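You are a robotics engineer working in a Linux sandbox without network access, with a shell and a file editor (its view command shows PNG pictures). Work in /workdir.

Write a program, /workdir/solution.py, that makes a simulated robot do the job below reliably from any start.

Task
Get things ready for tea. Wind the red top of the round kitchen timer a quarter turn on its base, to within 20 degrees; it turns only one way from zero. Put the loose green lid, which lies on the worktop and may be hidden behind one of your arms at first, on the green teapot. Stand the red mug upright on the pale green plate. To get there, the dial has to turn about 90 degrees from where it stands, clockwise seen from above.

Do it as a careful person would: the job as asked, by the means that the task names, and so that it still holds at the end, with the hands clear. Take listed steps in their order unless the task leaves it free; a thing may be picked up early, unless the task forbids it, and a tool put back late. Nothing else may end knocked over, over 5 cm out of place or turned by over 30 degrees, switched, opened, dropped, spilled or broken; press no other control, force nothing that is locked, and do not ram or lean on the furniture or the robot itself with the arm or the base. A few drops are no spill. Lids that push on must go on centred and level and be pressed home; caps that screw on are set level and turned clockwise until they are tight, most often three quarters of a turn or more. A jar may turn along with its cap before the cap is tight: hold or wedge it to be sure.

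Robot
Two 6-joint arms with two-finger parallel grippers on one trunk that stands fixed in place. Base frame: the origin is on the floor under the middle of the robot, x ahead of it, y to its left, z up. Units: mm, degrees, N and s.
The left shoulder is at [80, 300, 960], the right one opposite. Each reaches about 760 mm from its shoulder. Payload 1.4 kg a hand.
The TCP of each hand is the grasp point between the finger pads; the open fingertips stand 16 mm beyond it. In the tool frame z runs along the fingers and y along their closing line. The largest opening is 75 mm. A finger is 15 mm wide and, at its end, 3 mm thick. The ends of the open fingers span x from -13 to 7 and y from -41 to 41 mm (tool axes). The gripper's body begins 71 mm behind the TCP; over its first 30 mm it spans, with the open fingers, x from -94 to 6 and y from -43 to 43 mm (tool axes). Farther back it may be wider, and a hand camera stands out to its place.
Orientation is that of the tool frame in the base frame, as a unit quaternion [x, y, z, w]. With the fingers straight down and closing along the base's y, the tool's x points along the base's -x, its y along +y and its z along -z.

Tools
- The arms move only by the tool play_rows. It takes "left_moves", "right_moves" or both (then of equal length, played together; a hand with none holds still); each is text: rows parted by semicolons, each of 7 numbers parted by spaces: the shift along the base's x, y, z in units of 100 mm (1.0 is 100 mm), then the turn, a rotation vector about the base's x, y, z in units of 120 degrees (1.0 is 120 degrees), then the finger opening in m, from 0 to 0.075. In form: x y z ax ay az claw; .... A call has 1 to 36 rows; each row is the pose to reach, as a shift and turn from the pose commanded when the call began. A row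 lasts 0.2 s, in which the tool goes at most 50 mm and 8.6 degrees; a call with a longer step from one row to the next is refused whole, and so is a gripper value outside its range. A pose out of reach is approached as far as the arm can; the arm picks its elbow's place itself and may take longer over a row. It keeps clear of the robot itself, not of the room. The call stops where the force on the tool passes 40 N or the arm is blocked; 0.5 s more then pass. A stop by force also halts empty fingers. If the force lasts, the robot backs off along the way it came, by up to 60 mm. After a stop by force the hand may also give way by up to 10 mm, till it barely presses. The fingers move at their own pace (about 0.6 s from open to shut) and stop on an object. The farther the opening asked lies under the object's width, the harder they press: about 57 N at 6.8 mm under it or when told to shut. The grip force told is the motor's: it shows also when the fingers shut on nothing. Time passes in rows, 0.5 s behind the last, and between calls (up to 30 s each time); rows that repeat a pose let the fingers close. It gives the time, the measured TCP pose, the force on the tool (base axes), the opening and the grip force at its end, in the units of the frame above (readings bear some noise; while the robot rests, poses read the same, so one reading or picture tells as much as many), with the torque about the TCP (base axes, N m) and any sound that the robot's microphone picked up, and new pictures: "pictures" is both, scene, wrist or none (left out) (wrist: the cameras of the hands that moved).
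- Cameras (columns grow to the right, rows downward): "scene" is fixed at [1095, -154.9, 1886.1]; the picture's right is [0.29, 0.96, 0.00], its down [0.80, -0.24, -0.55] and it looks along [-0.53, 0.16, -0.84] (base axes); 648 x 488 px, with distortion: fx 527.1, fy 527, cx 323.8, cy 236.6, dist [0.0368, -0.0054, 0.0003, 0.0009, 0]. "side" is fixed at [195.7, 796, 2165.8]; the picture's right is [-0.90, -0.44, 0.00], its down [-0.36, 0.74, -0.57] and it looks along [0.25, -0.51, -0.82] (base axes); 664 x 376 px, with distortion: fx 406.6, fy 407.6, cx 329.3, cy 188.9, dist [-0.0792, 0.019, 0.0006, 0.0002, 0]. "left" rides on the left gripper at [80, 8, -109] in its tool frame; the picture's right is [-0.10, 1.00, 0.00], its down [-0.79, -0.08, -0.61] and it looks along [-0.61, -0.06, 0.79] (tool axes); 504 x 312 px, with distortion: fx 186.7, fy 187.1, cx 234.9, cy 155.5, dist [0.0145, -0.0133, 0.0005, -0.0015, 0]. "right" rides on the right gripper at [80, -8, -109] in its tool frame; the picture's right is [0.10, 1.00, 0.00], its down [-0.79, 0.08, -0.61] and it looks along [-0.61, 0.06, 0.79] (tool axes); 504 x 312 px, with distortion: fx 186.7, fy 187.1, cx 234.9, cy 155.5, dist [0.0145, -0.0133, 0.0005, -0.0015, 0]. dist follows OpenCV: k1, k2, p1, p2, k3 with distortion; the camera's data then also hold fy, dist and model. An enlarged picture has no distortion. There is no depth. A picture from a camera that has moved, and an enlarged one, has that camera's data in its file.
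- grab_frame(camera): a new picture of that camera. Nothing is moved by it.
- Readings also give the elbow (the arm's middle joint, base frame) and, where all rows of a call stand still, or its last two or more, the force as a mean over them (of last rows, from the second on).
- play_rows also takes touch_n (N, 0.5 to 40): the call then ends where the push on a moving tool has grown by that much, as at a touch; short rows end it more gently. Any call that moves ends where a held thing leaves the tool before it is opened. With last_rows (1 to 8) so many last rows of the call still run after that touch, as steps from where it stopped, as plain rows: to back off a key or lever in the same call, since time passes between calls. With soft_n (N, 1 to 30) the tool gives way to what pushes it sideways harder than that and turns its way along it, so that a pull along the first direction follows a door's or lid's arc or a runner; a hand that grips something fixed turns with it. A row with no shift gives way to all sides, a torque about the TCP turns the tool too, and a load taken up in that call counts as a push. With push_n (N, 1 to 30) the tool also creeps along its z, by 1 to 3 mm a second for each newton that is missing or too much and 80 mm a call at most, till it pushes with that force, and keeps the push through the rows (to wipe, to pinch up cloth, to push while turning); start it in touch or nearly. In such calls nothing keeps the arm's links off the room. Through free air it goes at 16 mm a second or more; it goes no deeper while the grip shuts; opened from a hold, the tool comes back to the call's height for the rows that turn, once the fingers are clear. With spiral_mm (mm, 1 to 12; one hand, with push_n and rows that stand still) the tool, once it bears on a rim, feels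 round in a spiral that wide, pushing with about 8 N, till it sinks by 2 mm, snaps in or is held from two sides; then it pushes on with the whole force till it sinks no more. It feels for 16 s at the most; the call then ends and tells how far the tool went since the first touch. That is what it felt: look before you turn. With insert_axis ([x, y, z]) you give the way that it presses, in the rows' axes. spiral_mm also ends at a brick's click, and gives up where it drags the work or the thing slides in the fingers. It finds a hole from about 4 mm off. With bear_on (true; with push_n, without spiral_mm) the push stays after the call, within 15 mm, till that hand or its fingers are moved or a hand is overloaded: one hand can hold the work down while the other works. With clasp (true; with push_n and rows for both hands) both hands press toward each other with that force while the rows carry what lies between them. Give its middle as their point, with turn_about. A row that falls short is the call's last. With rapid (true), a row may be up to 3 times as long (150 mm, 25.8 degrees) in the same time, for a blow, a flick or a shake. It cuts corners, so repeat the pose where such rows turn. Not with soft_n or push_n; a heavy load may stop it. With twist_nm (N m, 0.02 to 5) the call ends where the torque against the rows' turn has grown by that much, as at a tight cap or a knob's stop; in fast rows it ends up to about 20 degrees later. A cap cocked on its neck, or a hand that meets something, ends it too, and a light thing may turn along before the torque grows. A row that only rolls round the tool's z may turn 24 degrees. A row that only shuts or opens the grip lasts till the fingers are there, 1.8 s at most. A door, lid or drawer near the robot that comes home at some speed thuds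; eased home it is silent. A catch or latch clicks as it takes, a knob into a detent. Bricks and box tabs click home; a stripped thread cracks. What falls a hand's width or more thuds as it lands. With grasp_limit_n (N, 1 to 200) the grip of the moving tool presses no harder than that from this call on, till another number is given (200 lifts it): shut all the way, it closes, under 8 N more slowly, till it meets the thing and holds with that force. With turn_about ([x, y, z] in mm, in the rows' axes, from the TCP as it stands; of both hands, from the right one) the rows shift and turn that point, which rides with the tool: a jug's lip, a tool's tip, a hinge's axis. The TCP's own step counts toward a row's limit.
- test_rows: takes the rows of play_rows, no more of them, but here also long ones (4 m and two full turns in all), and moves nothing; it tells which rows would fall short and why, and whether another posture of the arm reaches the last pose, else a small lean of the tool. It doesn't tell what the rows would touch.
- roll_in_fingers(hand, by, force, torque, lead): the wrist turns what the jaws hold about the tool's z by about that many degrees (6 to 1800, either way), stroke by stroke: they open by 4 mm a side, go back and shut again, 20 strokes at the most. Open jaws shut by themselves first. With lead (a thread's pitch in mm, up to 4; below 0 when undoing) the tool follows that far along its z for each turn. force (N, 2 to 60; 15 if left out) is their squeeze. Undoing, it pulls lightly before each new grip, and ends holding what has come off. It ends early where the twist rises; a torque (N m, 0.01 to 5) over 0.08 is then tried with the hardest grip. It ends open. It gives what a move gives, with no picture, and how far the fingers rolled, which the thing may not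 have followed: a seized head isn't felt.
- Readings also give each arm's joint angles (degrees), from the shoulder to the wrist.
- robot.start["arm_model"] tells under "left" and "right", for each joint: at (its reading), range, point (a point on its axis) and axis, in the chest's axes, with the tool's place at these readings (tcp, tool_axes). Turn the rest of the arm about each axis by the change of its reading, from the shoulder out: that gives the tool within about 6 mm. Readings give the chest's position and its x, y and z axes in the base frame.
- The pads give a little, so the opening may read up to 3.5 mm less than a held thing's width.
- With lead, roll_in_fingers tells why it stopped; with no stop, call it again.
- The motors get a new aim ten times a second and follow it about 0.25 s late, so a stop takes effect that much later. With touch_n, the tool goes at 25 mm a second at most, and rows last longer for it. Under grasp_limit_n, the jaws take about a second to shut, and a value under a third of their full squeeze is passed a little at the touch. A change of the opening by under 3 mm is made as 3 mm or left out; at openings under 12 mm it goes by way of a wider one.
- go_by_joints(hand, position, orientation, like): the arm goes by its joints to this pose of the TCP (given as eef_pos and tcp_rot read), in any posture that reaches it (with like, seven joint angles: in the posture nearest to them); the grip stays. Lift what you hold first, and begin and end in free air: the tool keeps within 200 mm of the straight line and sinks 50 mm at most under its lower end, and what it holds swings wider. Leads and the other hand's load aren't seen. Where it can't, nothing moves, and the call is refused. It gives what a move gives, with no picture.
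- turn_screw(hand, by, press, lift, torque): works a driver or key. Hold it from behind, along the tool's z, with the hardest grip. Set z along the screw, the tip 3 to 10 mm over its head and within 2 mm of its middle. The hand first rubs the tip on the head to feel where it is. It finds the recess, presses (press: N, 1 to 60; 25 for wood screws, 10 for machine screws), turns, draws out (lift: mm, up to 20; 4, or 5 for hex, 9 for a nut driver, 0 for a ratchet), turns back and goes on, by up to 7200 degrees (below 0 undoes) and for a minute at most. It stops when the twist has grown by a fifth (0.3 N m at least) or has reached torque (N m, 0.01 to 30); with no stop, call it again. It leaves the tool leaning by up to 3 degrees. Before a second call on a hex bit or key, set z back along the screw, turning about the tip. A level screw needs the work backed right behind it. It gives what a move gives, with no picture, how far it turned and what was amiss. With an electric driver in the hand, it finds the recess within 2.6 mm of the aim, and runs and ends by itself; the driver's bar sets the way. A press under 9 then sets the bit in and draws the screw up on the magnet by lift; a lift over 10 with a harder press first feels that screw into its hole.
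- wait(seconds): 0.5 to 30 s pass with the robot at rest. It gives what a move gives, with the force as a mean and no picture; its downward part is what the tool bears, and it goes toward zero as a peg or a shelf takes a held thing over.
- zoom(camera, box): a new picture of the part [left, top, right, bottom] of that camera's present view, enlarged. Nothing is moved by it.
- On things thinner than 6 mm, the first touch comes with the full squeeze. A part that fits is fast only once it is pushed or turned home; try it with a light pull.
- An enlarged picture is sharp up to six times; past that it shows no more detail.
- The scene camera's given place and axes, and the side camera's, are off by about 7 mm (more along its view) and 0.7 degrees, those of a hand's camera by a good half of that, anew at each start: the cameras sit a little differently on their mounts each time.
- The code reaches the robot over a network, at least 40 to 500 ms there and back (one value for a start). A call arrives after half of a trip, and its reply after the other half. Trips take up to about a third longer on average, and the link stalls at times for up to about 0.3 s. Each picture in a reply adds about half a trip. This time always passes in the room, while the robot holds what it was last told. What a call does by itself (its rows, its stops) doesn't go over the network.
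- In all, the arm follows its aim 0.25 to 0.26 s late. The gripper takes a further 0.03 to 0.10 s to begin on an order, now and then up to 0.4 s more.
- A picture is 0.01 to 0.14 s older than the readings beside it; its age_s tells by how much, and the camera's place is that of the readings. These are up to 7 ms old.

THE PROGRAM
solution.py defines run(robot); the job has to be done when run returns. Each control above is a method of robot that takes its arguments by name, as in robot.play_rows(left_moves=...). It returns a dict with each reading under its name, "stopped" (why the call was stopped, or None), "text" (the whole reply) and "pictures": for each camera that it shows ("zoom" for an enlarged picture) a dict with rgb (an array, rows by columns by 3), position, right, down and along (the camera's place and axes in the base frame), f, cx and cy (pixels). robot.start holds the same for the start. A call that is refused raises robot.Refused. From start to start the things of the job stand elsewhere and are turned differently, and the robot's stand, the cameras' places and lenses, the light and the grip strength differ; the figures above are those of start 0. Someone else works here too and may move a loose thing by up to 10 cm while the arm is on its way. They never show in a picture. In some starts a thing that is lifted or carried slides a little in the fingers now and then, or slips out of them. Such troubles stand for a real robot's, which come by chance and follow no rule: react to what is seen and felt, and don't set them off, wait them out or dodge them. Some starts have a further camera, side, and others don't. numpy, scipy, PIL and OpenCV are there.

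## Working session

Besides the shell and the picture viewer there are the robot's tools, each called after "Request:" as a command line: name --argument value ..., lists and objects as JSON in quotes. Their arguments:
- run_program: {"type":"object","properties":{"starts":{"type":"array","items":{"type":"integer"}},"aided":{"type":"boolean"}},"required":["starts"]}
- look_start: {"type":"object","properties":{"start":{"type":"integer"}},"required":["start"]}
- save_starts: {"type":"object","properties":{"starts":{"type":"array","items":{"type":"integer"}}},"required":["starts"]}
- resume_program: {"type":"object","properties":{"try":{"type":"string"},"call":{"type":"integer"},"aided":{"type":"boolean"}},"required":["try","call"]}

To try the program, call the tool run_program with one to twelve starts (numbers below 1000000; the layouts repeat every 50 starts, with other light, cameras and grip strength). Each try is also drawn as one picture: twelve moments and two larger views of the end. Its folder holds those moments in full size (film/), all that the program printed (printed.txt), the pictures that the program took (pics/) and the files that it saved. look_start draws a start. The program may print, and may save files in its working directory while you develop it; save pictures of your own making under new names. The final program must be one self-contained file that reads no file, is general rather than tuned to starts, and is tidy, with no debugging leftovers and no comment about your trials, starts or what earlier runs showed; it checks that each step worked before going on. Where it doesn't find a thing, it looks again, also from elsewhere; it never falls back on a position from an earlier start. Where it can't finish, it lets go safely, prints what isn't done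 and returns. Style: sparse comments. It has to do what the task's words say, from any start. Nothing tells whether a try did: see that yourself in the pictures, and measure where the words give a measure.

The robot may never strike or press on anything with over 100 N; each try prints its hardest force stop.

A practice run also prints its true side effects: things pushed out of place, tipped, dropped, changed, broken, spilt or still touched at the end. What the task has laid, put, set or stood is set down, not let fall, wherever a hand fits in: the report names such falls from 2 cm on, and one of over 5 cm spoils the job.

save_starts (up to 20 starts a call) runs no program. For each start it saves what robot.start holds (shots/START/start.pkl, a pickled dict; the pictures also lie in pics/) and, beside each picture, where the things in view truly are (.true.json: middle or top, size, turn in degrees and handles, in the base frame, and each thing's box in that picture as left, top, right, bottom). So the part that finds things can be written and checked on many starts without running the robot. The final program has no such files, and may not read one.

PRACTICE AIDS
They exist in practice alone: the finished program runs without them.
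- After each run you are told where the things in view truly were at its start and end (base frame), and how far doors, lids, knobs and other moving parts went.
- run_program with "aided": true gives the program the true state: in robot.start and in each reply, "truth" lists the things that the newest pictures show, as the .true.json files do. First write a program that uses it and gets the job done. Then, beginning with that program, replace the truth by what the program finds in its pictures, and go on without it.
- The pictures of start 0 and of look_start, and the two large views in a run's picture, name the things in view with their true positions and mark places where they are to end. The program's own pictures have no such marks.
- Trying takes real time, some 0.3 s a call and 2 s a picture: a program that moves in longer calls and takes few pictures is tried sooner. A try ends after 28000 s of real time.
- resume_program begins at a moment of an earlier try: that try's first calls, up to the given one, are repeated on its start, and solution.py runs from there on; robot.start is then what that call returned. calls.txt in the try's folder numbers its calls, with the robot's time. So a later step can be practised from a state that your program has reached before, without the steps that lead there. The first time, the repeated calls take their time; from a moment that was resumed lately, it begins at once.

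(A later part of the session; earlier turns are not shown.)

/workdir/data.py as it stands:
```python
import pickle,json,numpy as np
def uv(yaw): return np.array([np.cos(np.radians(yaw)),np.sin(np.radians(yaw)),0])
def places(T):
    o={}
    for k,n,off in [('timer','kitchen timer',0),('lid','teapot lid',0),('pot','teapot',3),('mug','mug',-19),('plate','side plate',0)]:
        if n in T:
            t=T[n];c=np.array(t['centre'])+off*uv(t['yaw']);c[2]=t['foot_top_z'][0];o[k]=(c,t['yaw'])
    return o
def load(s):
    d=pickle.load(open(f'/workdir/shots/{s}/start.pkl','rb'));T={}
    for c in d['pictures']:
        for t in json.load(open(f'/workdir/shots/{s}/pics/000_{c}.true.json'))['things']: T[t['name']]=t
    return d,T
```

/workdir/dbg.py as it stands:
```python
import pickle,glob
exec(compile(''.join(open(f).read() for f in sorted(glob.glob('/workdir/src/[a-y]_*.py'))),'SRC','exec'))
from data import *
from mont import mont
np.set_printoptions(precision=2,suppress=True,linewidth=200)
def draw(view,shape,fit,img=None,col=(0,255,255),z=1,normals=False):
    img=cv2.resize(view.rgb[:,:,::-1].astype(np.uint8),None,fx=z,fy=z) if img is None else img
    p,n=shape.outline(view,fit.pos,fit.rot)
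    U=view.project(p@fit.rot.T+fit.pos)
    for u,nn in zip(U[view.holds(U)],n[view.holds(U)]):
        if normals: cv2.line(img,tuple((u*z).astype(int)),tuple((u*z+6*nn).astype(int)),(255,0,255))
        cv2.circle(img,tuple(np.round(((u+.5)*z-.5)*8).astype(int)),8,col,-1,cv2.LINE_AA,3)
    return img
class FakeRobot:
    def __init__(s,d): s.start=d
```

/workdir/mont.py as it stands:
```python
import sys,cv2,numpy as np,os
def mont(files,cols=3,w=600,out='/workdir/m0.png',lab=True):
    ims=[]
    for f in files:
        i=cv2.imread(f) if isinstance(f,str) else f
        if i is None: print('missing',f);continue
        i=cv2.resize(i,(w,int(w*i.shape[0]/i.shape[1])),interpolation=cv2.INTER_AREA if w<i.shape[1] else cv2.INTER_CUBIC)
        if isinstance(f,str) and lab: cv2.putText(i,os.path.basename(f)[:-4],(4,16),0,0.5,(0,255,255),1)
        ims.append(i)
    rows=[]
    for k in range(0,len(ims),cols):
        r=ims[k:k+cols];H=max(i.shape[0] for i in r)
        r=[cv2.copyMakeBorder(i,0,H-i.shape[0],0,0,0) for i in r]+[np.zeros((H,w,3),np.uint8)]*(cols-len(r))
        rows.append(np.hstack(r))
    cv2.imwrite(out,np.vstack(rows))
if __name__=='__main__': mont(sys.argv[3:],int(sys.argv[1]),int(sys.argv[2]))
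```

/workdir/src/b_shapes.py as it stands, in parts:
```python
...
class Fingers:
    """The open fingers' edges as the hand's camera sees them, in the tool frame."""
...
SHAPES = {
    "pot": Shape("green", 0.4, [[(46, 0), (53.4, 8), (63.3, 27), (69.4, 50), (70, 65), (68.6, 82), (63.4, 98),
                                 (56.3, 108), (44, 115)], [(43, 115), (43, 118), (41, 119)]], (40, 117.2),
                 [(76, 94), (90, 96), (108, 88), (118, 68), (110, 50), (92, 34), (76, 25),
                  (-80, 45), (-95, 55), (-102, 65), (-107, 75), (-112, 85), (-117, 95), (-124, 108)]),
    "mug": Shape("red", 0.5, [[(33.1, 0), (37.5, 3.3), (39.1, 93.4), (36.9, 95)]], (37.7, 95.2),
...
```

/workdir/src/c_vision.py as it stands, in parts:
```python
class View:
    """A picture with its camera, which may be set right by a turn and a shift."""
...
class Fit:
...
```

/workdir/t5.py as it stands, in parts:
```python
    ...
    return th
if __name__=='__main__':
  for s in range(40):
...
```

```bash
cd /workdir && cut -c1-190 runs/013_start0/trace.txt | head -90; echo ...; grep -n "plan_take" runs/013_start0/trace.txt
```

```text
  1   2.1   play l 7 by [-30.   -0.  110.5] err [-0.1  1.  -0.7] q [-0.  3. 96. 66. 90. -0.] F [-0.4 -0.6 -2.4] 
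  3   3.5   see fingers far off [ 3.8  0.4 -0.7] tilt [ 0. -0.] sup 1.00 score 0.98 
  3   3.5 mount left True [ 1.6 -0.4 -3.5]
  4   5.8   play r 7 by [-30.   -0.  115.7] err [ 0.6 -0.6  0.9] q [-0.  4. 95. 67. 89. -0.] F [-1.3  1.4 -1.1] 
  6   7.2   see fingers far off [ 8.  -2.3  3.4] tilt [0. 0.] sup 0.99 score 0.88 
  6   7.2 mount right True [ 7.3  2.3 -4.6]
  8   7.2   see pot far off [-16.1  -4.5 -32. ] tilt [ 0. -0.] sup 0.61 score 0.84 
  8   7.2 confirm scene pot [ 597.8 -150.   900. ] (array([-0.1,  9.3,  0.5]), np.float64(165.0), np.float64(0.51)) | true [ 598.9 -163.9  899.5] yaw -17.0 tilt 0
  9   7.2   see mug far off [ 3.3  2.  -2.3] tilt [ 0. -0.] sup 0.79 score 0.71 
  9   7.2 confirm scene mug [665. 250. 900.] (array([-0. ,  3. ,  0.5]), np.float64(265.0), np.float64(0.39)) | true [669.3 248.  899.5] yaw -91.0 tilt 0
 10   7.2   see plate far off [ -6.5   5.8 -15.5] tilt [-0. -0.] sup 0.90 score 1.00 
 10   7.2 confirm scene plate [624.4 448.9 900. ] (array([1.4, 2.1, 0. ]), np.float64(0.0), np.float64(0.0)) | true [624. 443. 900.] yaw -79.0 tilt 0
 11   7.2   see lid far off [ -3.3  -1.9 -11.9] tilt [0. 0.] sup 1.00 score 1.00 
 11   7.2 confirm scene lid [ 660. -375.  900.] (array([-0.9, 11.8,  0. ]), np.float64(0.0), np.float64(0.0)) | true [ 663. -386.  900.] yaw -42.0 tilt 0
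 12   7.2   see timer far off [-3.5  3.7 -5.3] tilt [-0. -0.] sup 1.00 score 1.00 
 12   7.2 confirm scene timer [575.  80. 900.] (array([1.5, 6.3, 0. ]), np.float64(0.0), np.float64(0.0)) | true [573.  76. 900.] yaw -14.0 tilt 0
 12   7.2 plan_stroke ['left', 46.0, 27.1, 48.5]
 13  14.5   play l 14 by [ 234.6 -238.3 -105.6] err [2.  0.5 4.1] q [ 35.  48.  34.  71. 129.  52.] F [0.6 0.1 2.1] 
 15  14.5   see timer wrist off [-5.8  4.7 -8. ] tilt [3.5 3.5] sup 0.99 score 1.00 
 16  16.8   play l 4 by [ 38.   19.2 -41.9] err [-0.3 -0.4 -5.9] q [ 31.  59.  24.  71. 128.  45.] F [ 5.  -3.3  2.7] 
 17  16.8   see timer wrist off [ 1.3  2.6 -0.7] tilt [0.6 1.4] sup 0.90 score 0.80 
 18  18.3   play l 2 by [ 3.   2.3 -2.8] err [0.  0.8 5.1] q [ 30.  55.  31.  66. 127.  44.] F [ 5.5 -3.5  0.6] 
 19  19.4   play l 2 by [-0.  -0.7 -5.1] err [-0.7  0.1  2.6] q [ 30.  56.  30.  67. 127.  44.] F [ 3.9 -2.8  2.6] 
 20  20.9   play l 4 by [  0.7  -0.1 -20.6] err [-0.5 -0.2 -3.3] q [ 30.  54.  40.  59. 127.  44.] F [ 7.4 -3.9  0.9] 
 21  22.1   play l 2 by [ 0.5  0.2 -4.7] err [-0.5 -0.8  2.7] q [ 31.  53.  41.  58. 127.  44.] F [10.7 -6.9  2.7] 
 22  23.2   play l 2 by [ 0.5  0.8 -2.7] err [-0.3  0.2 -1.4] q [ 30.  53.  42.  58. 127.  44.] F [ 6.7 -5.   1. ] 
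 23  23.2   see timer wrist off [25.5  2.2 -3.3] tilt [-2.6  3.6] sup 0.81 score 0.81 
 23  23.2 RECOVER Moved the timer keeps moving
 24  25.3   play l 5 by [-4.   1.8 44.8] err [ -3.6   1.2 -11.7] q [ 30.  60.  20.  75. 127.  44.] F [ 1.5 -1.7  0.7] 
 24  25.3 plan_stroke ['left', 46.0, 13.6, 48.5]
 25  27.9   play l 8 by [ 7.7 -5.4 42.2] err [ 3.6 -0.8 18. ] q [ 29.  50.  29.  63. 119.  29.] F [-8.8  5.1 -4.3] 
 27  27.9   see timer wrist off [-28.3  -5.3   3. ] tilt [0.  0.3] sup 1.00 score 1.00 
 27  27.9 RECOVER Moved the timer keeps moving
 27  27.9 plan_stroke ['left', 46.0, 22.1, 48.5]
 28  30.5   play l 4 by [-30.2  -8.8 -18. ] err [-0.5 -1.8 -3. ] q [ 33.  53.  26.  73. 126.  41.] F [ 1.   0.7 -0.1] 
 30  30.5   see timer wrist off [-2.8 -2.   2.9] tilt [-0.   0.6] sup 1.00 score 1.00 
 31  32.9   play l 4 by [ 26.1  11.2 -34. ] err [ -4.7   3.4 -10.1] q [ 30.  51.  39.  61. 124.  38.] F [-10.7   6.8  -4.3] 
 32  32.9   see timer wrist off [ 1.1  2.6 -0.3] tilt [0.1 0.2] sup 0.87 score 0.82 
 33  34.7   play l 2 by [ 6.1 -0.9  1.8] err [ 4.  -2.3 12.7] q [ 30.  52.  36.  60. 124.  38.] F [ 6.5 -4.   1.2] 
 34  36.0   play l 3 by [ -4.    2.3 -12.7] err [ 1.6 -0.5  1.7] q [ 30.  52.  39.  59. 124.  38.] F [ 2.  -1.7  1. ] 
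 35  37.5   play l 4 by [ -1.6   0.5 -19.7] err [-1.1 -0.2 -4.4] q [ 30.  50.  47.  53. 124.  38.] F [ 4.5 -3.   1.1] 
 36  38.6   play l 2 by [ 1.1  0.2 -3.6] err [-0.1  1.5 -1.5] q [ 30.  49.  50.  51. 124.  38.] F [-3.7  2.  -1. ] 
 37  38.6   see timer wrist off [32.4  6.1 -8.8] tilt [-2.2  4. ] sup 0.76 score 0.79 
 37  38.6 RECOVER Moved the timer keeps moving
 38  40.7   play l 5 by [-0.  0. 45.] err [ 0.5 -0.6  2.3] q [ 30.  54.  30.  65. 124.  38.] F [-0.5  0.4  0.3] 
 38  40.7 plan_stroke ['left', 46.0, 9.2, 48.5]
 39  43.3   play l 8 by [ 6.3  2.6 28.3] err [-0.4  0.7 -0.1] q [ 28.  49.  33.  60. 115.  24.] F [ 0.2  0.4 -1.5] 
 41  43.3   see timer wrist off [-37.3  -8.2   0.3] tilt [-0.1  0.7] sup 1.00 score 1.00 
 41  43.3 RECOVER Moved the timer keeps moving
 41  43.3 plan_stroke ['left', 46.0, 22.1, 48.5]
 42  46.2   play l 5 by [-34.5 -15.3   0.1] err [ 0.7  0.3 -4. ] q [ 32.  52.  28.  72. 125.  40.] F [-4.8  4.2 -2.7] 
 44  46.2   see timer wrist off [-1.4 -3.1  0.3] tilt [-0.   0.4] sup 0.99 score 1.00 
 45  48.6   play l 4 by [ 26.2   8.1 -35.7] err [-1.5 -0.1 -2.5] q [ 30.  52.  36.  62. 124.  38.] F [-7.4  3.5 -1.4] 
 46  48.6   see timer wrist off [ 1.3  2.7 -0.6] tilt [0.1 0.1] sup 0.92 score 0.84 
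 47  50.1   play l 2 by [ 2.9  2.6 -6. ] err [-0.2  0.4  2.9] q [ 30.  51.  40.  58. 124.  38.] F [ 2.4 -2.1  1.1] 
 48  51.6   play l 4 by [  0.2  -0.4 -20.9] err [ 1.  -1.3  5.2] q [ 30.  50.  45.  54. 124.  38.] F [ 2.7 -2.6  1.6] 
 49  52.9   play l 3 by [ -0.9   1.3 -13.2] err [ 0.1 -0.2 -3.9] q [ 30.  50.  50.  51. 124.  38.] F [ 3.2 -2.4  1.6] 
 50  54.0   play l 2 by [-0.1  0.3  3.9] err [-1.1  1.2 -0. ] q [ 30.  50.  48.  52. 124.  37.] F [ 0.3 -1.3 -1.9] 
 51  54.0   see timer wrist off [25.6 21.  -8.7] tilt [0.2 5.7] sup 0.76 score 0.78 
 51  54.0 RECOVER Moved the timer keeps moving
 52  56.1   play l 5 by [-0.  0. 45.] err [0.  1.7 2. ] q [ 30.  54.  30.  66. 124.  37.] F [ 5.7 -3.2  2.9] 
 52  56.1 plan_stroke ['left', 46.0, 15.1, 48.5]
 53  58.5   play l 7 by [ 3.3 10.1 27.1] err [ 0.4 -0.3 11.7] q [ 28.  50.  28.  65. 118.  29.] F [ 6.8 -5.2  1.3] 
 55  58.5   see timer wrist off [-31.2 -21.5   0.9] tilt [-0.1  0.4] sup 1.00 score 1.00 
 55  58.5 RECOVER Moved the timer keeps moving
 55  58.5 plan_stroke ['left', 46.0, 22.0, 48.5]
 56  61.4   play l 4 by [-30.1 -24.4 -11.7] err [ -1.9  -1.4 -11.3] q [ 33.  52.  29.  72. 125.  41.] F [-7.9  6.8 -4.5] 
 58  61.4   see timer wrist off [-2.  -1.6  0.5] tilt [0.  0.2] sup 0.99 score 1.00 
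 59  63.7   play l 4 by [ 27.9  11.1 -28.2] err [ 3.2 -0.  -0.8] q [ 30.  54.  32.  64. 124.  38.] F [-1.8 -0.1  0.9] 
 60  63.7   see timer wrist off [ 1.7  2.2 -0.2] tilt [0. 0.] sup 0.94 score 0.83 
 61  65.2   play l 2 by [-1.5  2.1 -7.4] err [-3.   1.6 -2.6] q [ 30.  50.  42.  58. 123.  37.] F [ 0.6 -1.1 -2.2] 
 62  66.3   play l 2 by [ 3.  -1.6  2.6] err [ 1.8 -0.2  9.5] q [ 30.  52.  37.  60. 124.  38.] F [-6.9  3.9 -2.2] 
 63  67.4   play l 2 by [-1.8  0.2 -9.5] err [ 1.4 -0.5  4.9] q [ 30.  51.  39.  59. 123.  37.] F [-0.2  0.1 -1. ] 
 64  68.5   play l 2 by [-1.4  0.5 -4.9] err [ 0.8 -2.3  3. ] q [ 30.  51.  39.  59. 124.  37.] F [ 6.6 -3.9  4.4] 
 65  70.0   play l 4 by [ -0.8   2.3 -21. ] err [-1.2  1.5 -1.4] q [ 30.  50.  46.  54. 123.  38.] F [ 9.  -7.   3.3] 
 66  71.3   play l 2 by [ 1.2 -1.5 -6.6] err [-0.2  0.3 -1.5] q [ 30.  49.  49.  51. 123.  37.] F [-1.8  0.9  0.3] 
 67  71.3   see timer wrist off [ 2.   1.5 -1.8] tilt [0.2 0.5] sup 0.74 score 0.82 
 68  71.3   see timer far off [-3.3  1.6 -5.8] tilt [ 0. -0.] sup 0.74 score 0.83 
 68  71.3 DIAL 0.0 zero 257 marks [0.5 0.5 0.  0. ] | true 0.0 base -14.0
 69  74.1   grip 0.0 -> 61.6 16.5
      TRUTH moved kitchen timer [573.0, 76.0, 917.0] [573.0, 74.0, 917.0] -49.0 0
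 70  81.2   play l 32 by [-0.  0. -0.] err [ 0.7 -0.8 -2. ] q [22. 37. 74. 25. 86. -7.] F [-6.2  2.2 -0.7] contact
 71  82.3   grip 75.0 -> 74.5 0.0
 72  83.9   play l 4 by [-0.  0. 36.] err [-0.9 -0.1  0.7] q [22. 36. 67. 33. 85. -7.] F [-5.6  1.6 -1.6] 
 73  83.9   see timer wrist off [-4.3 -4.3  0.3] tilt [-0.8  0.5] sup 0.96 score 0.91 
 74  83.9   see timer far off [-2.8 -0.8 -5.6] tilt [-0. -0.] sup 0.98 score 0.99 
 74  83.9 DIAL 48.0 zero 209 marks [0. 0.] | true 11.7 base -49.0
 74  83.9 plan_stroke ['left', 46.0, 22.0, 49.0]
 75  88.9   play l 16 by [-27.3 -11.5  39.7] err [ 3.4 -1.8  1.1] q [ 33.  56.  19.  76. 125.  41.] F [ 1.8 -0.8  1.1] 
 77  88.9   see timer wrist off [ 0.9 -2.5  2. ] tilt [ 0.1 -0.1] sup 0.99 score 1.00 
...
138:117 136.8 plan_take ['right', 44.0, -7.0, 0.0]
```

View /workdir/runs/013_start0/film.png

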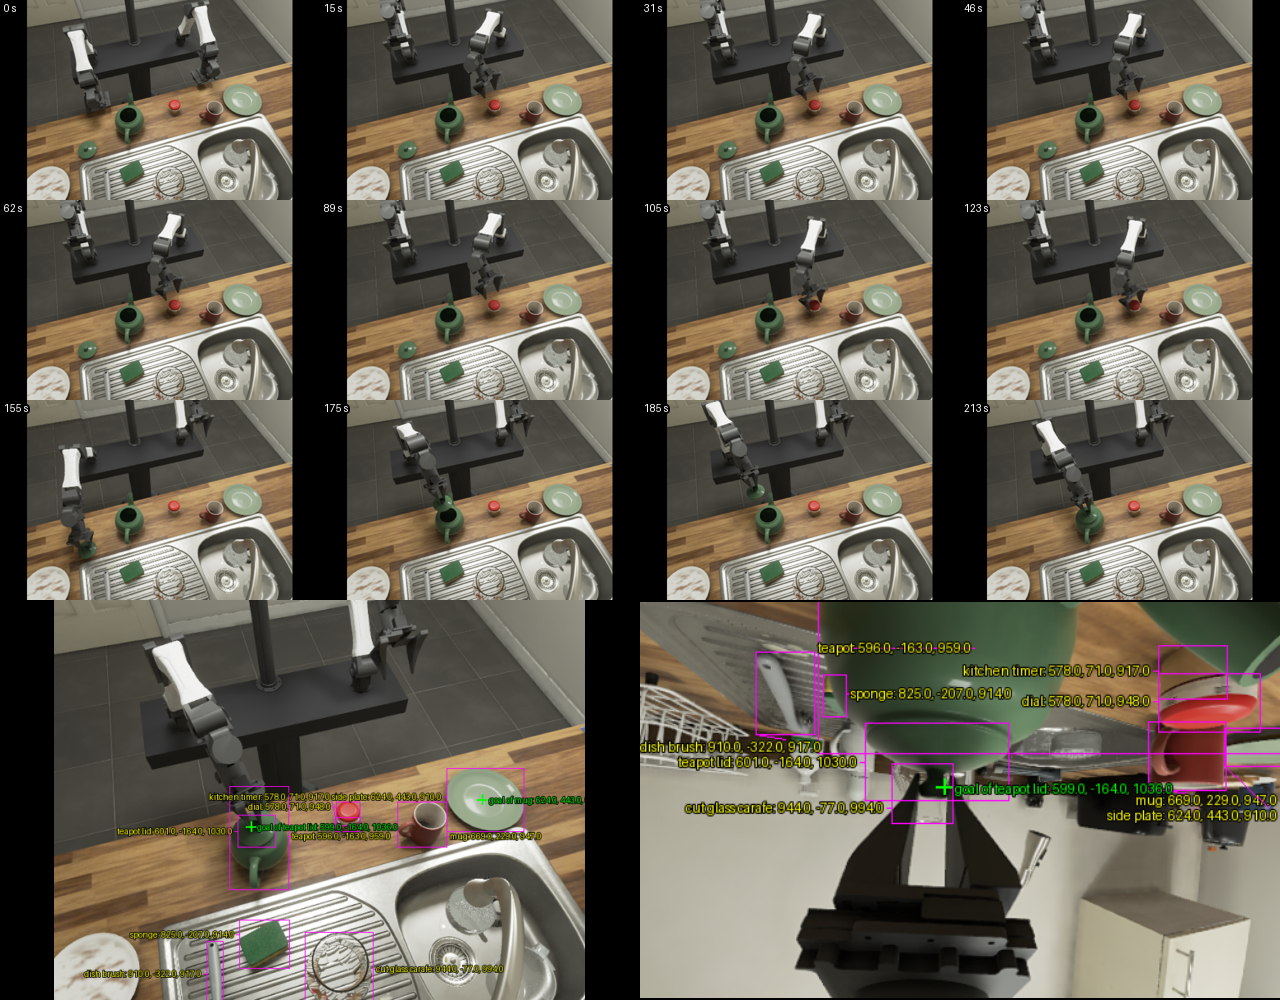

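```bash
cd /workdir && cut -c1-170 runs/013_start0/trace.txt | sed -n '115,262p' | grep -v "^$"; cat > sv.py <<'E'
from dbg import *
import sys
def sights(run): return pickle.load(open(f'/workdir/runs/{run}/sights.pkl','rb'))
def sview(s):
    v=View(dict(rgb=s['rgb'],position=s['eye'],right=s['axes'][0],down=s['axes'][1],along=s['axes'][2],f=s['f'][0],fy=s['f'][1],cx=s['centre'][0],cy=s['centre'][1],dist=s['dist']));v.clear=s['clear'].copy();return v
def pic(s,fit=None,label=''):
    v=sview(s);sh=SHAPES.get(s['name']) or Fingers();im=s['rgb'][:,:,::-1].copy()
    c,_=cv2.findContours(1-v.clear,cv2.RETR_LIST,cv2.CHAIN_APPROX_NONE);cv2.drawContours(im,c,-1,(255,128,0),1)
    fit=fit or Fit(*s['fit'][:3]);im=draw(v,sh,fit,im)
    if s['arm'] and s['args'][3]>.1: im=im[::-1,::-1].copy()
    cv2.putText(im,'%s %d %s %.2f'%(label,s['n'],s['name'],fit.support),(4,16),0,.5,(0,255,255),1);return im
if __name__=='__main__':
    N=[int(a) for a in sys.argv[2:]];mont([pic(s) for s in sights(sys.argv[1]) if s['n'] in N],4,490)
E
python sv.py 013_start0 15 17 23 67 73 74
```

```text
 98 113.8   play l 7 by [ 4.7 -1.7 45.1] err [ 0.1 -1.2 13.5] q [ 29.  52.  24.  67. 118.  30.] F [-2.4  0.6 -0.9] 
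100 113.8   see timer wrist off [-26.7 -10.4   1.1] tilt [-0.   0.2] sup 1.00 score 1.00 
100 113.8 RECOVER Moved the timer keeps moving
100 113.8 plan_stroke ['left', 46.0, 22.3, 52.1]
101 116.5   play l 4 by [-39.2 -18.9 -23.5] err [-2.3  1.1 -4. ] q [ 34.  46.  40.  67. 126.  42.] F [-6.9  6.8 -5.1] 
103 116.5   see timer wrist off [-3.3 -0.7 -0.5] tilt [ 0.1 -0.2] sup 1.00 score 1.00 
104 118.8   play l 4 by [ 40.5  15.1 -26.4] err [ 4.4 -3.4  9.8] q [ 30.  55.  30.  64. 124.  39.] F [ 4.4 -3.3  2.9] 
105 118.8   see timer wrist off [2.7 1.2 0.5] tilt [ 0.1 -0.1] sup 1.00 score 0.94 
106 120.5   play l 3 by [ -1.9   4.5 -17.3] err [ 0.4 -0.4 -7.2] q [ 30.  53.  38.  59. 124.  38.] F [ 0.7 -0.8 -0.9] 
107 121.6   play l 2 by [-0.4  0.4  7.2] err [-2.2  1.4 -1.9] q [ 30.  54.  35.  63. 124.  38.] F [ 3.2 -1.9  0.7] 
108 123.1   play l 4 by [  2.3  -1.4 -16.1] err [-0.4  0.2 -1.1] q [ 30.  51.  44.  55. 124.  38.] F [-3.   1.6 -0.3] 
109 124.2   play l 2 by [ 0.4 -0.2 -6.9] err [-1.2  0.3  0.1] q [ 30.  50.  47.  53. 124.  38.] F [ 3.5 -2.9  0.9] 
110 124.2   see timer wrist off [-0.3 -0.1 -0.3] tilt [ 0.  -0.5] sup 0.92 score 0.73 
111 124.2   see timer far off [-2.9 -0.5 -5.8] tilt [ 0. -0.] sup 0.74 score 0.82 
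111 124.2 DIAL 40.0 zero 217 marks [0.  0.9 0.  0. ] | true 3.9 base -49.0
112 126.7   grip 0.0 -> 61.4 16.1
      TRUTH moved kitchen timer [573.0, 74.0, 917.0] [578.0, 71.0, 917.0] -99.0 0
113 134.2   play l 34 by [-0.  0. -0.] err [ 4.2 -2.4 -1. ] q [22. 38. 73. 26. 83. -9.] F [-7.   2.4  0.3] contact
114 135.3   grip 75.0 -> 75.0 0.1
115 136.8   play l 4 by [-0.  0. 36.] err [ 0.2 -0.3 -5.8] q [22. 38. 65. 35. 83. -9.] F [-3.1  2.2 -2.4] 
116 136.8   see timer wrist off [ 3.3 -3.4 -0.3] tilt [-0.8  0.2] sup 0.86 score 0.86 
117 136.8   see timer far off [ 1.  -2.9 -6.4] tilt [-0. -0.] sup 0.96 score 0.98 
117 136.8 DIAL 92.0 zero 165 marks [1. 0.] | true 5.8 base -99.0
117 136.8 plan_take ['right', 44.0, -7.0, 0.0]
118 138.8   grip 44.0 -> 43.9 0.1
119 142.8   play l 16 by [-276.3  215.9  139.1] err [-1.4  2.3  1.7] q [  3. -38. 113.  52.  92.  -2.] F [-0.2 -1.1 -0.7] 
120 146.2   play r 13 by [ 328.7  -70.2 -123.7] err [-0.7 -0.2  1.1] q [-7. 39. 58. 39. 90.  0.] F [-3.5  1.9 -1.2] 
122 146.2   see lid wrist off [ -1.6 -12.3 -10.8] tilt [-1.1  1.4] sup 0.86 score 0.90 
123 148.5   play r 4 by [ 31.3 -14.3 -31.4] err [-1.8  1.2  0.1] q [-8. 50. 45. 42. 90. -2.] F [1.9 0.1 0.6] 
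124 148.5   see lid wrist off [1.6 0.3 1.9] tilt [-0.3  0.1] sup 0.77 score 0.86 
125 150.1   play r 2 by [ 3.5 -0.7 -6.3] err [ 0.2 -1.2 -0.6] q [-8. 51. 45. 41. 90. -2.] F [-7.5  1.4 -1.3] 
126 151.6   play r 4 by [ -0.2   1.2 -15.5] err [ 1.7 -0.   4.9] q [-8. 50. 49. 38. 90. -2.] F [10.1 -1.4  2.9] 
127 152.8   play r 3 by [ -1.7   0.  -12.9] err [ 0.6  1.1 -2.8] q [-8. 50. 52. 35. 90. -1.] F [ 5.6 -1.5  2.6] 
128 153.9   play r 2 by [-0.6 -1.1  2.8] err [-1.3 -0.9 -2.9] q [-8. 50. 53. 34. 90. -2.] F [11.1 -1.8  2.2] 
129 155.1   play r 2 by [1.3 0.9 2.9] err [-0.9  0.9 -1.8] q [-8. 50. 52. 36. 90. -2.] F [-5.3  0.3 -1.8] 
130 155.1   see lid wrist off [ 3.4  2.4 -0.7] tilt [0.6 0. ] sup 0.61 score 0.79 
131 156.6   play r 2 by [4.2 1.1 1.1] err [-0.6 -0.7  1.2] q [-8. 51. 50. 36. 90. -1.] F [-6.9  0.7 -2.1] 
132 156.6   see lid wrist off [-0.6  1.1  0.6] tilt [-0.   0.9] sup 0.59 score 0.82 
133 158.9   grip 0.0 -> 18.9 28.1
134 160.7   play r 5 by [-0.  0. 30.] err [ 0.4  0.5 -4.1] q [-8. 53. 39. 44. 90. -1.] F [-6.1  0.7 -2.7] 
135 160.7   see lid wrist off [-2.3 -1.6  0.9] tilt [-0.2  0.5] sup 0.81 score 0.79 
135 160.7   hold [27.5 -0.2 29. ] tilt 1.0 to seat [  61.1 -220.7  -82.2] | true [  64.1 -223.1  -83.5] 1
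135 160.7 plan_put [15.1, 0.0]
136 165.5   play r 18 by [-177.6  189.   116.2] err [-0.8  0.6  2. ] q [14.  9. 81. 46. 89. -2.] F [4.3 0.2 1.6] 
138 165.5   see pot wrist off [-4.2 -1.  -6.5] tilt [1.7 0.2] sup 0.37 score 0.61 
139 165.5   see pot wrist off [-2.4 -2.5 -6.8] tilt [0.6 0.2] sup 0.49 score 0.58 WIDE
139 165.5 RECOVER Moved the pot keeps moving
139 165.5 plan_put [15.1, 0.0]
140 168.4   play r 4 by [28.6  4.5 12.3] err [-1.6  0.3 -0.6] q [14. 18. 66. 53. 90. -1.] F [-4.7 -0.8 -4.2] 
142 168.4   see pot wrist off [ 3.7  1.5 -6.6] tilt [0.4 0.7] sup 0.24 score 0.66 
143 168.4   see pot wrist off [ 2.   0.2 -1. ] tilt [ 2.5 -2.1] sup 0.61 score 0.57 WIDE
143 168.4   look: to seat [-87.8 -20.3  55.2] | true [-83.9 -20.1  49.5] 0
144 168.4   see lid wrist off [ 1.8  1.2 -0.8] tilt [ 0.7 -0.6] sup 0.67 score 0.55 
144 168.4   hold [26.6  0.6 31. ] tilt 0.1 to seat [-86.  -19.1  54.4] | true [-83.9 -20.1  49.5] 0
145 172.3   play r 8 by [ 86.   19.1 -30.4] err [-0.7 -1.8 10. ] q [13. 44. 31. 62. 89. -2.] F [1.7 0.5 1.5] 
146 172.3   see lid wrist off [-0.8 -0.8 -1.5] tilt [ 1.1 -3.5] sup 0.66 score 0.63 
146 172.3   hold [28.3 -0.  31.4] tilt 4.4 to seat [-1.  -2.6 32.5] | true [ 0.1 -5.1 27.5] 0
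147 172.3   see pot wrist off [-2.5  0.6  5. ] tilt [-0.9  1.3] sup 0.56 score 0.78 
147 172.3   look: to seat [-0.1 -4.4 27.6] | true [ 0.1 -5.1 25.5] 0
147 172.3 RECOVER Trouble a pose is out of reach
148 175.1   play r 6 by [-31.1  -8.1  44.9] err [2.1 0.1 3.6] q [13. 44. 17. 74. 89. -2.] F [-5.2 -0.5 -1.1] 
149 175.1 plan_put [15.1, 6.0]
150 178.1   play r 9 by [-87.7 -19.  -28. ] err [ -2.9  -0.  -15.1] q [13.  8. 82. 47. 89. -2.] F [-3.4 -0.9 -5.9] 
152 178.1   see pot wrist off [-4.2 -0.8  3.8] tilt [ 0.6 -0.1] sup 0.33 score 0.55 
153 178.1   see pot wrist off [-4.8 -2.7  4.6] tilt [-0.7 -0. ] sup 0.31 score 0.60 WIDE
153 178.1 RECOVER Trouble the pot isn't where it was
155 178.1   see pot far off [-16.4  -4.5 -32.5] tilt [ 0. -0.] sup 0.63 score 0.85 
155 178.1 confirm scene pot [ 597.8 -150.   900. ] (array([-0.1,  9.3,  0.5]), np.float64(165.0), np.float64(0.51)) | true [ 598.9 -163.9  899.5] yaw -17.0 tilt 0
155 178.1 plan_put [15.1, 6.0]
156 181.8   play r 3 by [2.9 0.  5.1] err [ 3.5  0.6 10.5] q [13.  7. 81. 45. 89. -2.] F [ 1.7  0.6 -0.4] 
158 181.8   see pot wrist off [ 0.4  1.7 -3.7] tilt [1.5 0.3] sup 0.31 score 0.62 
159 181.8   see pot wrist off [ 1.5  1.5 -4.8] tilt [1.4 0.3] sup 0.46 score 0.59 WIDE
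159 181.8 RECOVER Moved the pot keeps moving
159 181.8 plan_put [15.1, 6.0]
160 184.4   play r 3 by [-0.8 -0.8 -4.7] err [-0.2  0.2  0.4] q [13.  8. 81. 47. 89. -2.] F [-4.7 -0.6 -3.7] 
162 184.4   see pot wrist off [-1.6  0.1  1.1] tilt [0.9 0.2] sup 0.40 score 0.59 
162 184.4   look: to seat [-114.6  -30.    47.6] | true [-112.9  -30.1   46.5] 2
163 184.4   see lid wrist off [2.3 1.1 0.5] tilt [ 0.2 -0.9] sup 0.64 score 0.46 
163 184.4   hold [26.3  0.4 32.8] tilt 7.0 to seat [-112.4  -28.9   48.1] | true [-112.9  -30.1   46.5] 2
164 188.3   play r 10 by [113.1  29.1 -19.8] err [-0.2 -0.4  8.9] q [13. 42. 34. 59. 89. -1.] F [ 1.  -0.2  2.8] 
165 188.3   see lid wrist off [-1.   0.1 -0. ] tilt [-0.3  0.2] sup 0.67 score 0.61 
165 188.3   hold [26.9  0.8 32.2] tilt 6.8 to seat [-0.4 -0.1 37.2] | true [ 1.1 -5.1 34.5] 2
166 188.3   see pot wrist off [-2.2  1.4  2.5] tilt [-1.2  0.7] sup 0.56 score 0.77 
166 188.3   look: to seat [ 0.9 -3.2 34.7] | true [ 1.1 -5.1 34.5] 2
167 190.5   play r 3 by [ -0.1   3.3 -13.4] err [ 0.3 -0.1 -7.4] q [14. 41. 40. 56. 90. -1.] F [6.8 2.4 1.2] 
168 191.6   play r 2 by [-0.3  0.1  7.4] err [-0.5  0.9 -2.6] q [14. 41. 38. 58. 90. -1.] F [-5.3 -1.4 -4.2] 
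169 192.6   play r 2 by [ 0.5 -0.9  2.6] err [0.7 0.3 2. ] q [14. 41. 37. 58. 90. -1.] F [ 1.6 -0.2  0. ] 
170 192.6   see lid wrist off [-0.1 -0.4  0.2] tilt [0.2 0. ] sup 0.67 score 0.69 
170 192.6   hold [26.9  0.4 31.9] tilt 6.2 to seat [ 0.7  0.1 23.5] | true [ 1.1 -1.1 22.5] 1
171 192.6   see pot wrist off [ 2.5  2.7 -2.4] tilt [0.1 1.1] sup 0.44 score 0.81 
171 192.6   look: to seat [-3.1 -2.5 25.7] | true [ 1.1 -1.1 22.5] 1
172 194.6   play r 2 by [ 3.4  2.7 -5.4] err [-0.9 -0.   6.1] q [14. 43. 34. 59. 90. -1.] F [-3.8 -1.2 -2.6] 
173 195.8   play r 2 by [ 0.9  0.  -6.1] err [ 1.7 -0.  -1.3] q [14. 44. 35. 58. 90. -1.] F [-9.4 -2.7 -5.1] 
174 195.8   see lid wrist off [ 2.2  0.3 -0.1] tilt [ 0.1 -0.8] sup 0.62 score 0.70 
174 195.8   hold [25.4  0.1 33.6] tilt 6.9 to seat [ 4.   0.2 18.7] | true [ 5.1  1.9 15.5] 0
175 195.8   see pot wrist off [-1.5 -1.6  1.3] tilt [-0.3  0.8] sup 0.43 score 0.80 
175 195.8   look: to seat [ 4.4  1.5 17.5] | true [ 5.1  1.9 15.5] 0
176 197.8   play r 2 by [-3.7 -1.4  1.8] err [ 0.2 -0.3 -2.6] q [14. 44. 33. 60. 89. -1.] F [5.5 1.8 3.1] 
177 199.0   play r 2 by [-0.2  0.3  2.6] err [-0.2  0.4 -0.2] q [14. 45. 31. 61. 90. -1.] F [-2.1 -1.4 -1.9] 
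178 199.0   see lid wrist off [ 2.4  3.5 -2.7] tilt [1.7 1.2] sup 0.62 score 0.77 
178 199.0   hold [25.   2.9 37.8] tilt 5.7 to seat [ 2.2  4.1 16.3] | true [ 1.1  1.9 16.5] 1
179 199.0   see pot wrist off [-1.2  0.8 -1.1] tilt [-0.1  1.4] sup 0.39 score 0.75 
180 199.0   see pot wrist off [-4.9 -2.6 -0.2] tilt [-1.   2.2] sup 0.69 score 0.83 WIDE
180 199.0   look: to seat [ 4.1  5.4 16.6] | true [ 1.1  1.9 16.5] 1
181 201.7   play r 3 by [-4.6 -3.9  2.6] err [ 1.8 -0.3 -5.2] q [14. 42. 37. 59. 90. -4.] F [-4.9 -1.7 -5.9] 
182 202.8   play r 2 by [-1.8  0.3  5.2] err [-0.9  1.1  6.1] q [14. 42. 34. 61. 90. -4.] F [-3.3 -1.  -4.5] 
183 203.9   play r 2 by [ 0.9 -1.1 -6.1] err [ 0.2 -0.7 -1.3] q [14. 41. 38. 58. 90. -4.] F [7.2 2.2 3. ] 
184 205.4   play r 4 by [-0.2  0.7 -8.7] err [ 0.3 -0.2 -1.1] q [14. 39. 43. 55. 90. -4.] F [6.4 2.4 2.3] 
185 206.7   play r 3 by [-0.3  0.2 -6.8] err [0.7 0.9 2.7] q [14. 38. 47. 52. 90. -4.] F [7.  2.2 2.9] contact
186 206.7   see lid wrist off [-5.2 -3.7  3. ] tilt [-2.8  4.3] sup 0.65 score 0.41 
186 206.7   hold [27.1  0.8 31.4] tilt 2.2 to seat [-4.1 -2.7  7. ] | true [-1.9 -2.1  4.5] 2
187 206.7   see pot wrist off [ 1.8  1.9 -0. ] tilt [-0.2  0.2] sup 0.17 score 0.62 
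188 206.7   see pot wrist off [ 1.9  2.8 -1.9] tilt [ 1.2 -1.3] sup 0.49 score 0.70 WIDE
188 206.7   look: to seat [-4.5 -4.   9. ] | true [-1.9 -2.1  4.5] 2
189 209.7   play r 5 by [  1.5   2.  -13.2] err [ 1.8 -1.2  9.5] q [14. 31. 63. 37. 90. -2.] F [4.7 1.9 3.5] contact
190 209.7   see lid wrist off [-3.  -1.1  0.4] tilt [-0.6 -1.6] sup 0.48 score 0.38 
190 209.7   hold [27.1  0.8 31.4] tilt 7.3 to seat [ 2.7 -1.1  5.8] | true [ 2.1 -0.1  1.5] 5
191 209.7   see pot wrist off [-0.6  1.9  1.8] tilt [1.9 0.9] sup 0.20 score 0.66 
192 209.7   see pot wrist off [0.4 2.2 1.2] tilt [1.9 0.7] sup 0.29 score 0.65 WIDE
192 209.7 RECOVER Trouble the pot isn't where it was
194 209.7   see pot far off [  2.5   3.3 -15.9] tilt [0. 0.] sup 0.27 score 0.46 
194 209.7 confirm scene pot [ 590.  -157.8  900. ] None | true [ 598.9 -163.9  899.5] yaw -17.0 tilt 0
195 209.7   see pot far off [ 7.5 -2.6  0.2] tilt [0. 0.] sup 0.12 score 0.34 
195 209.7 confirm scene pot [660.  425.6 900. ] None | true [ 598.9 -163.9  899.5] yaw -17.0 tilt 0
196 209.7   see pot far off [  5.5 -12.4  -4.6] tilt [-0.  0.] sup 0.09 score 0.17 
196 209.7 confirm scene pot [ 792.2 -196.7  900. ] None | true [ 598.9 -163.9  899.5] yaw -17.0 tilt 0
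Traceback (most recent call last):
  File "solution.py", line 1261, in run
    try: _run(r)
         ~~~~^^^
  File "solution.py", line 1172, in run
    wrong = job.attempt(*step)
  File "solution.py", line 1134, in attempt
    return step(*args)
  File "solution.py", line 1111, in move_onto
    self.put()
    ~~~~~~~~^^
  File "solution.py", line 1072, in put
    seat, (yaw, tip) = seat_of(held.name, self.things), plan_put(arm, self.things, held.name, held.grasp())
                       ~~~~~~~^^^^^^^^^^^^^^^^^^^^^^^^
  File "solution.py", line 751, in seat_of
    return things[CARGO[name].base].pos + CARGO[name].seat * UP
           ~~~~~~^^^^^^^^^^^^^^^^^^
KeyError: 'pot'
196 209.7 END timer [578.  71. 900.] yaw -99.0 tilt 0 lid [ 601. -164. 1010.] yaw -20.0 tilt 5 pot [ 598.9 -163.9  899.5] yaw -17.0 tilt 0 mug [669.3 248.  899.5] yaw -91
```

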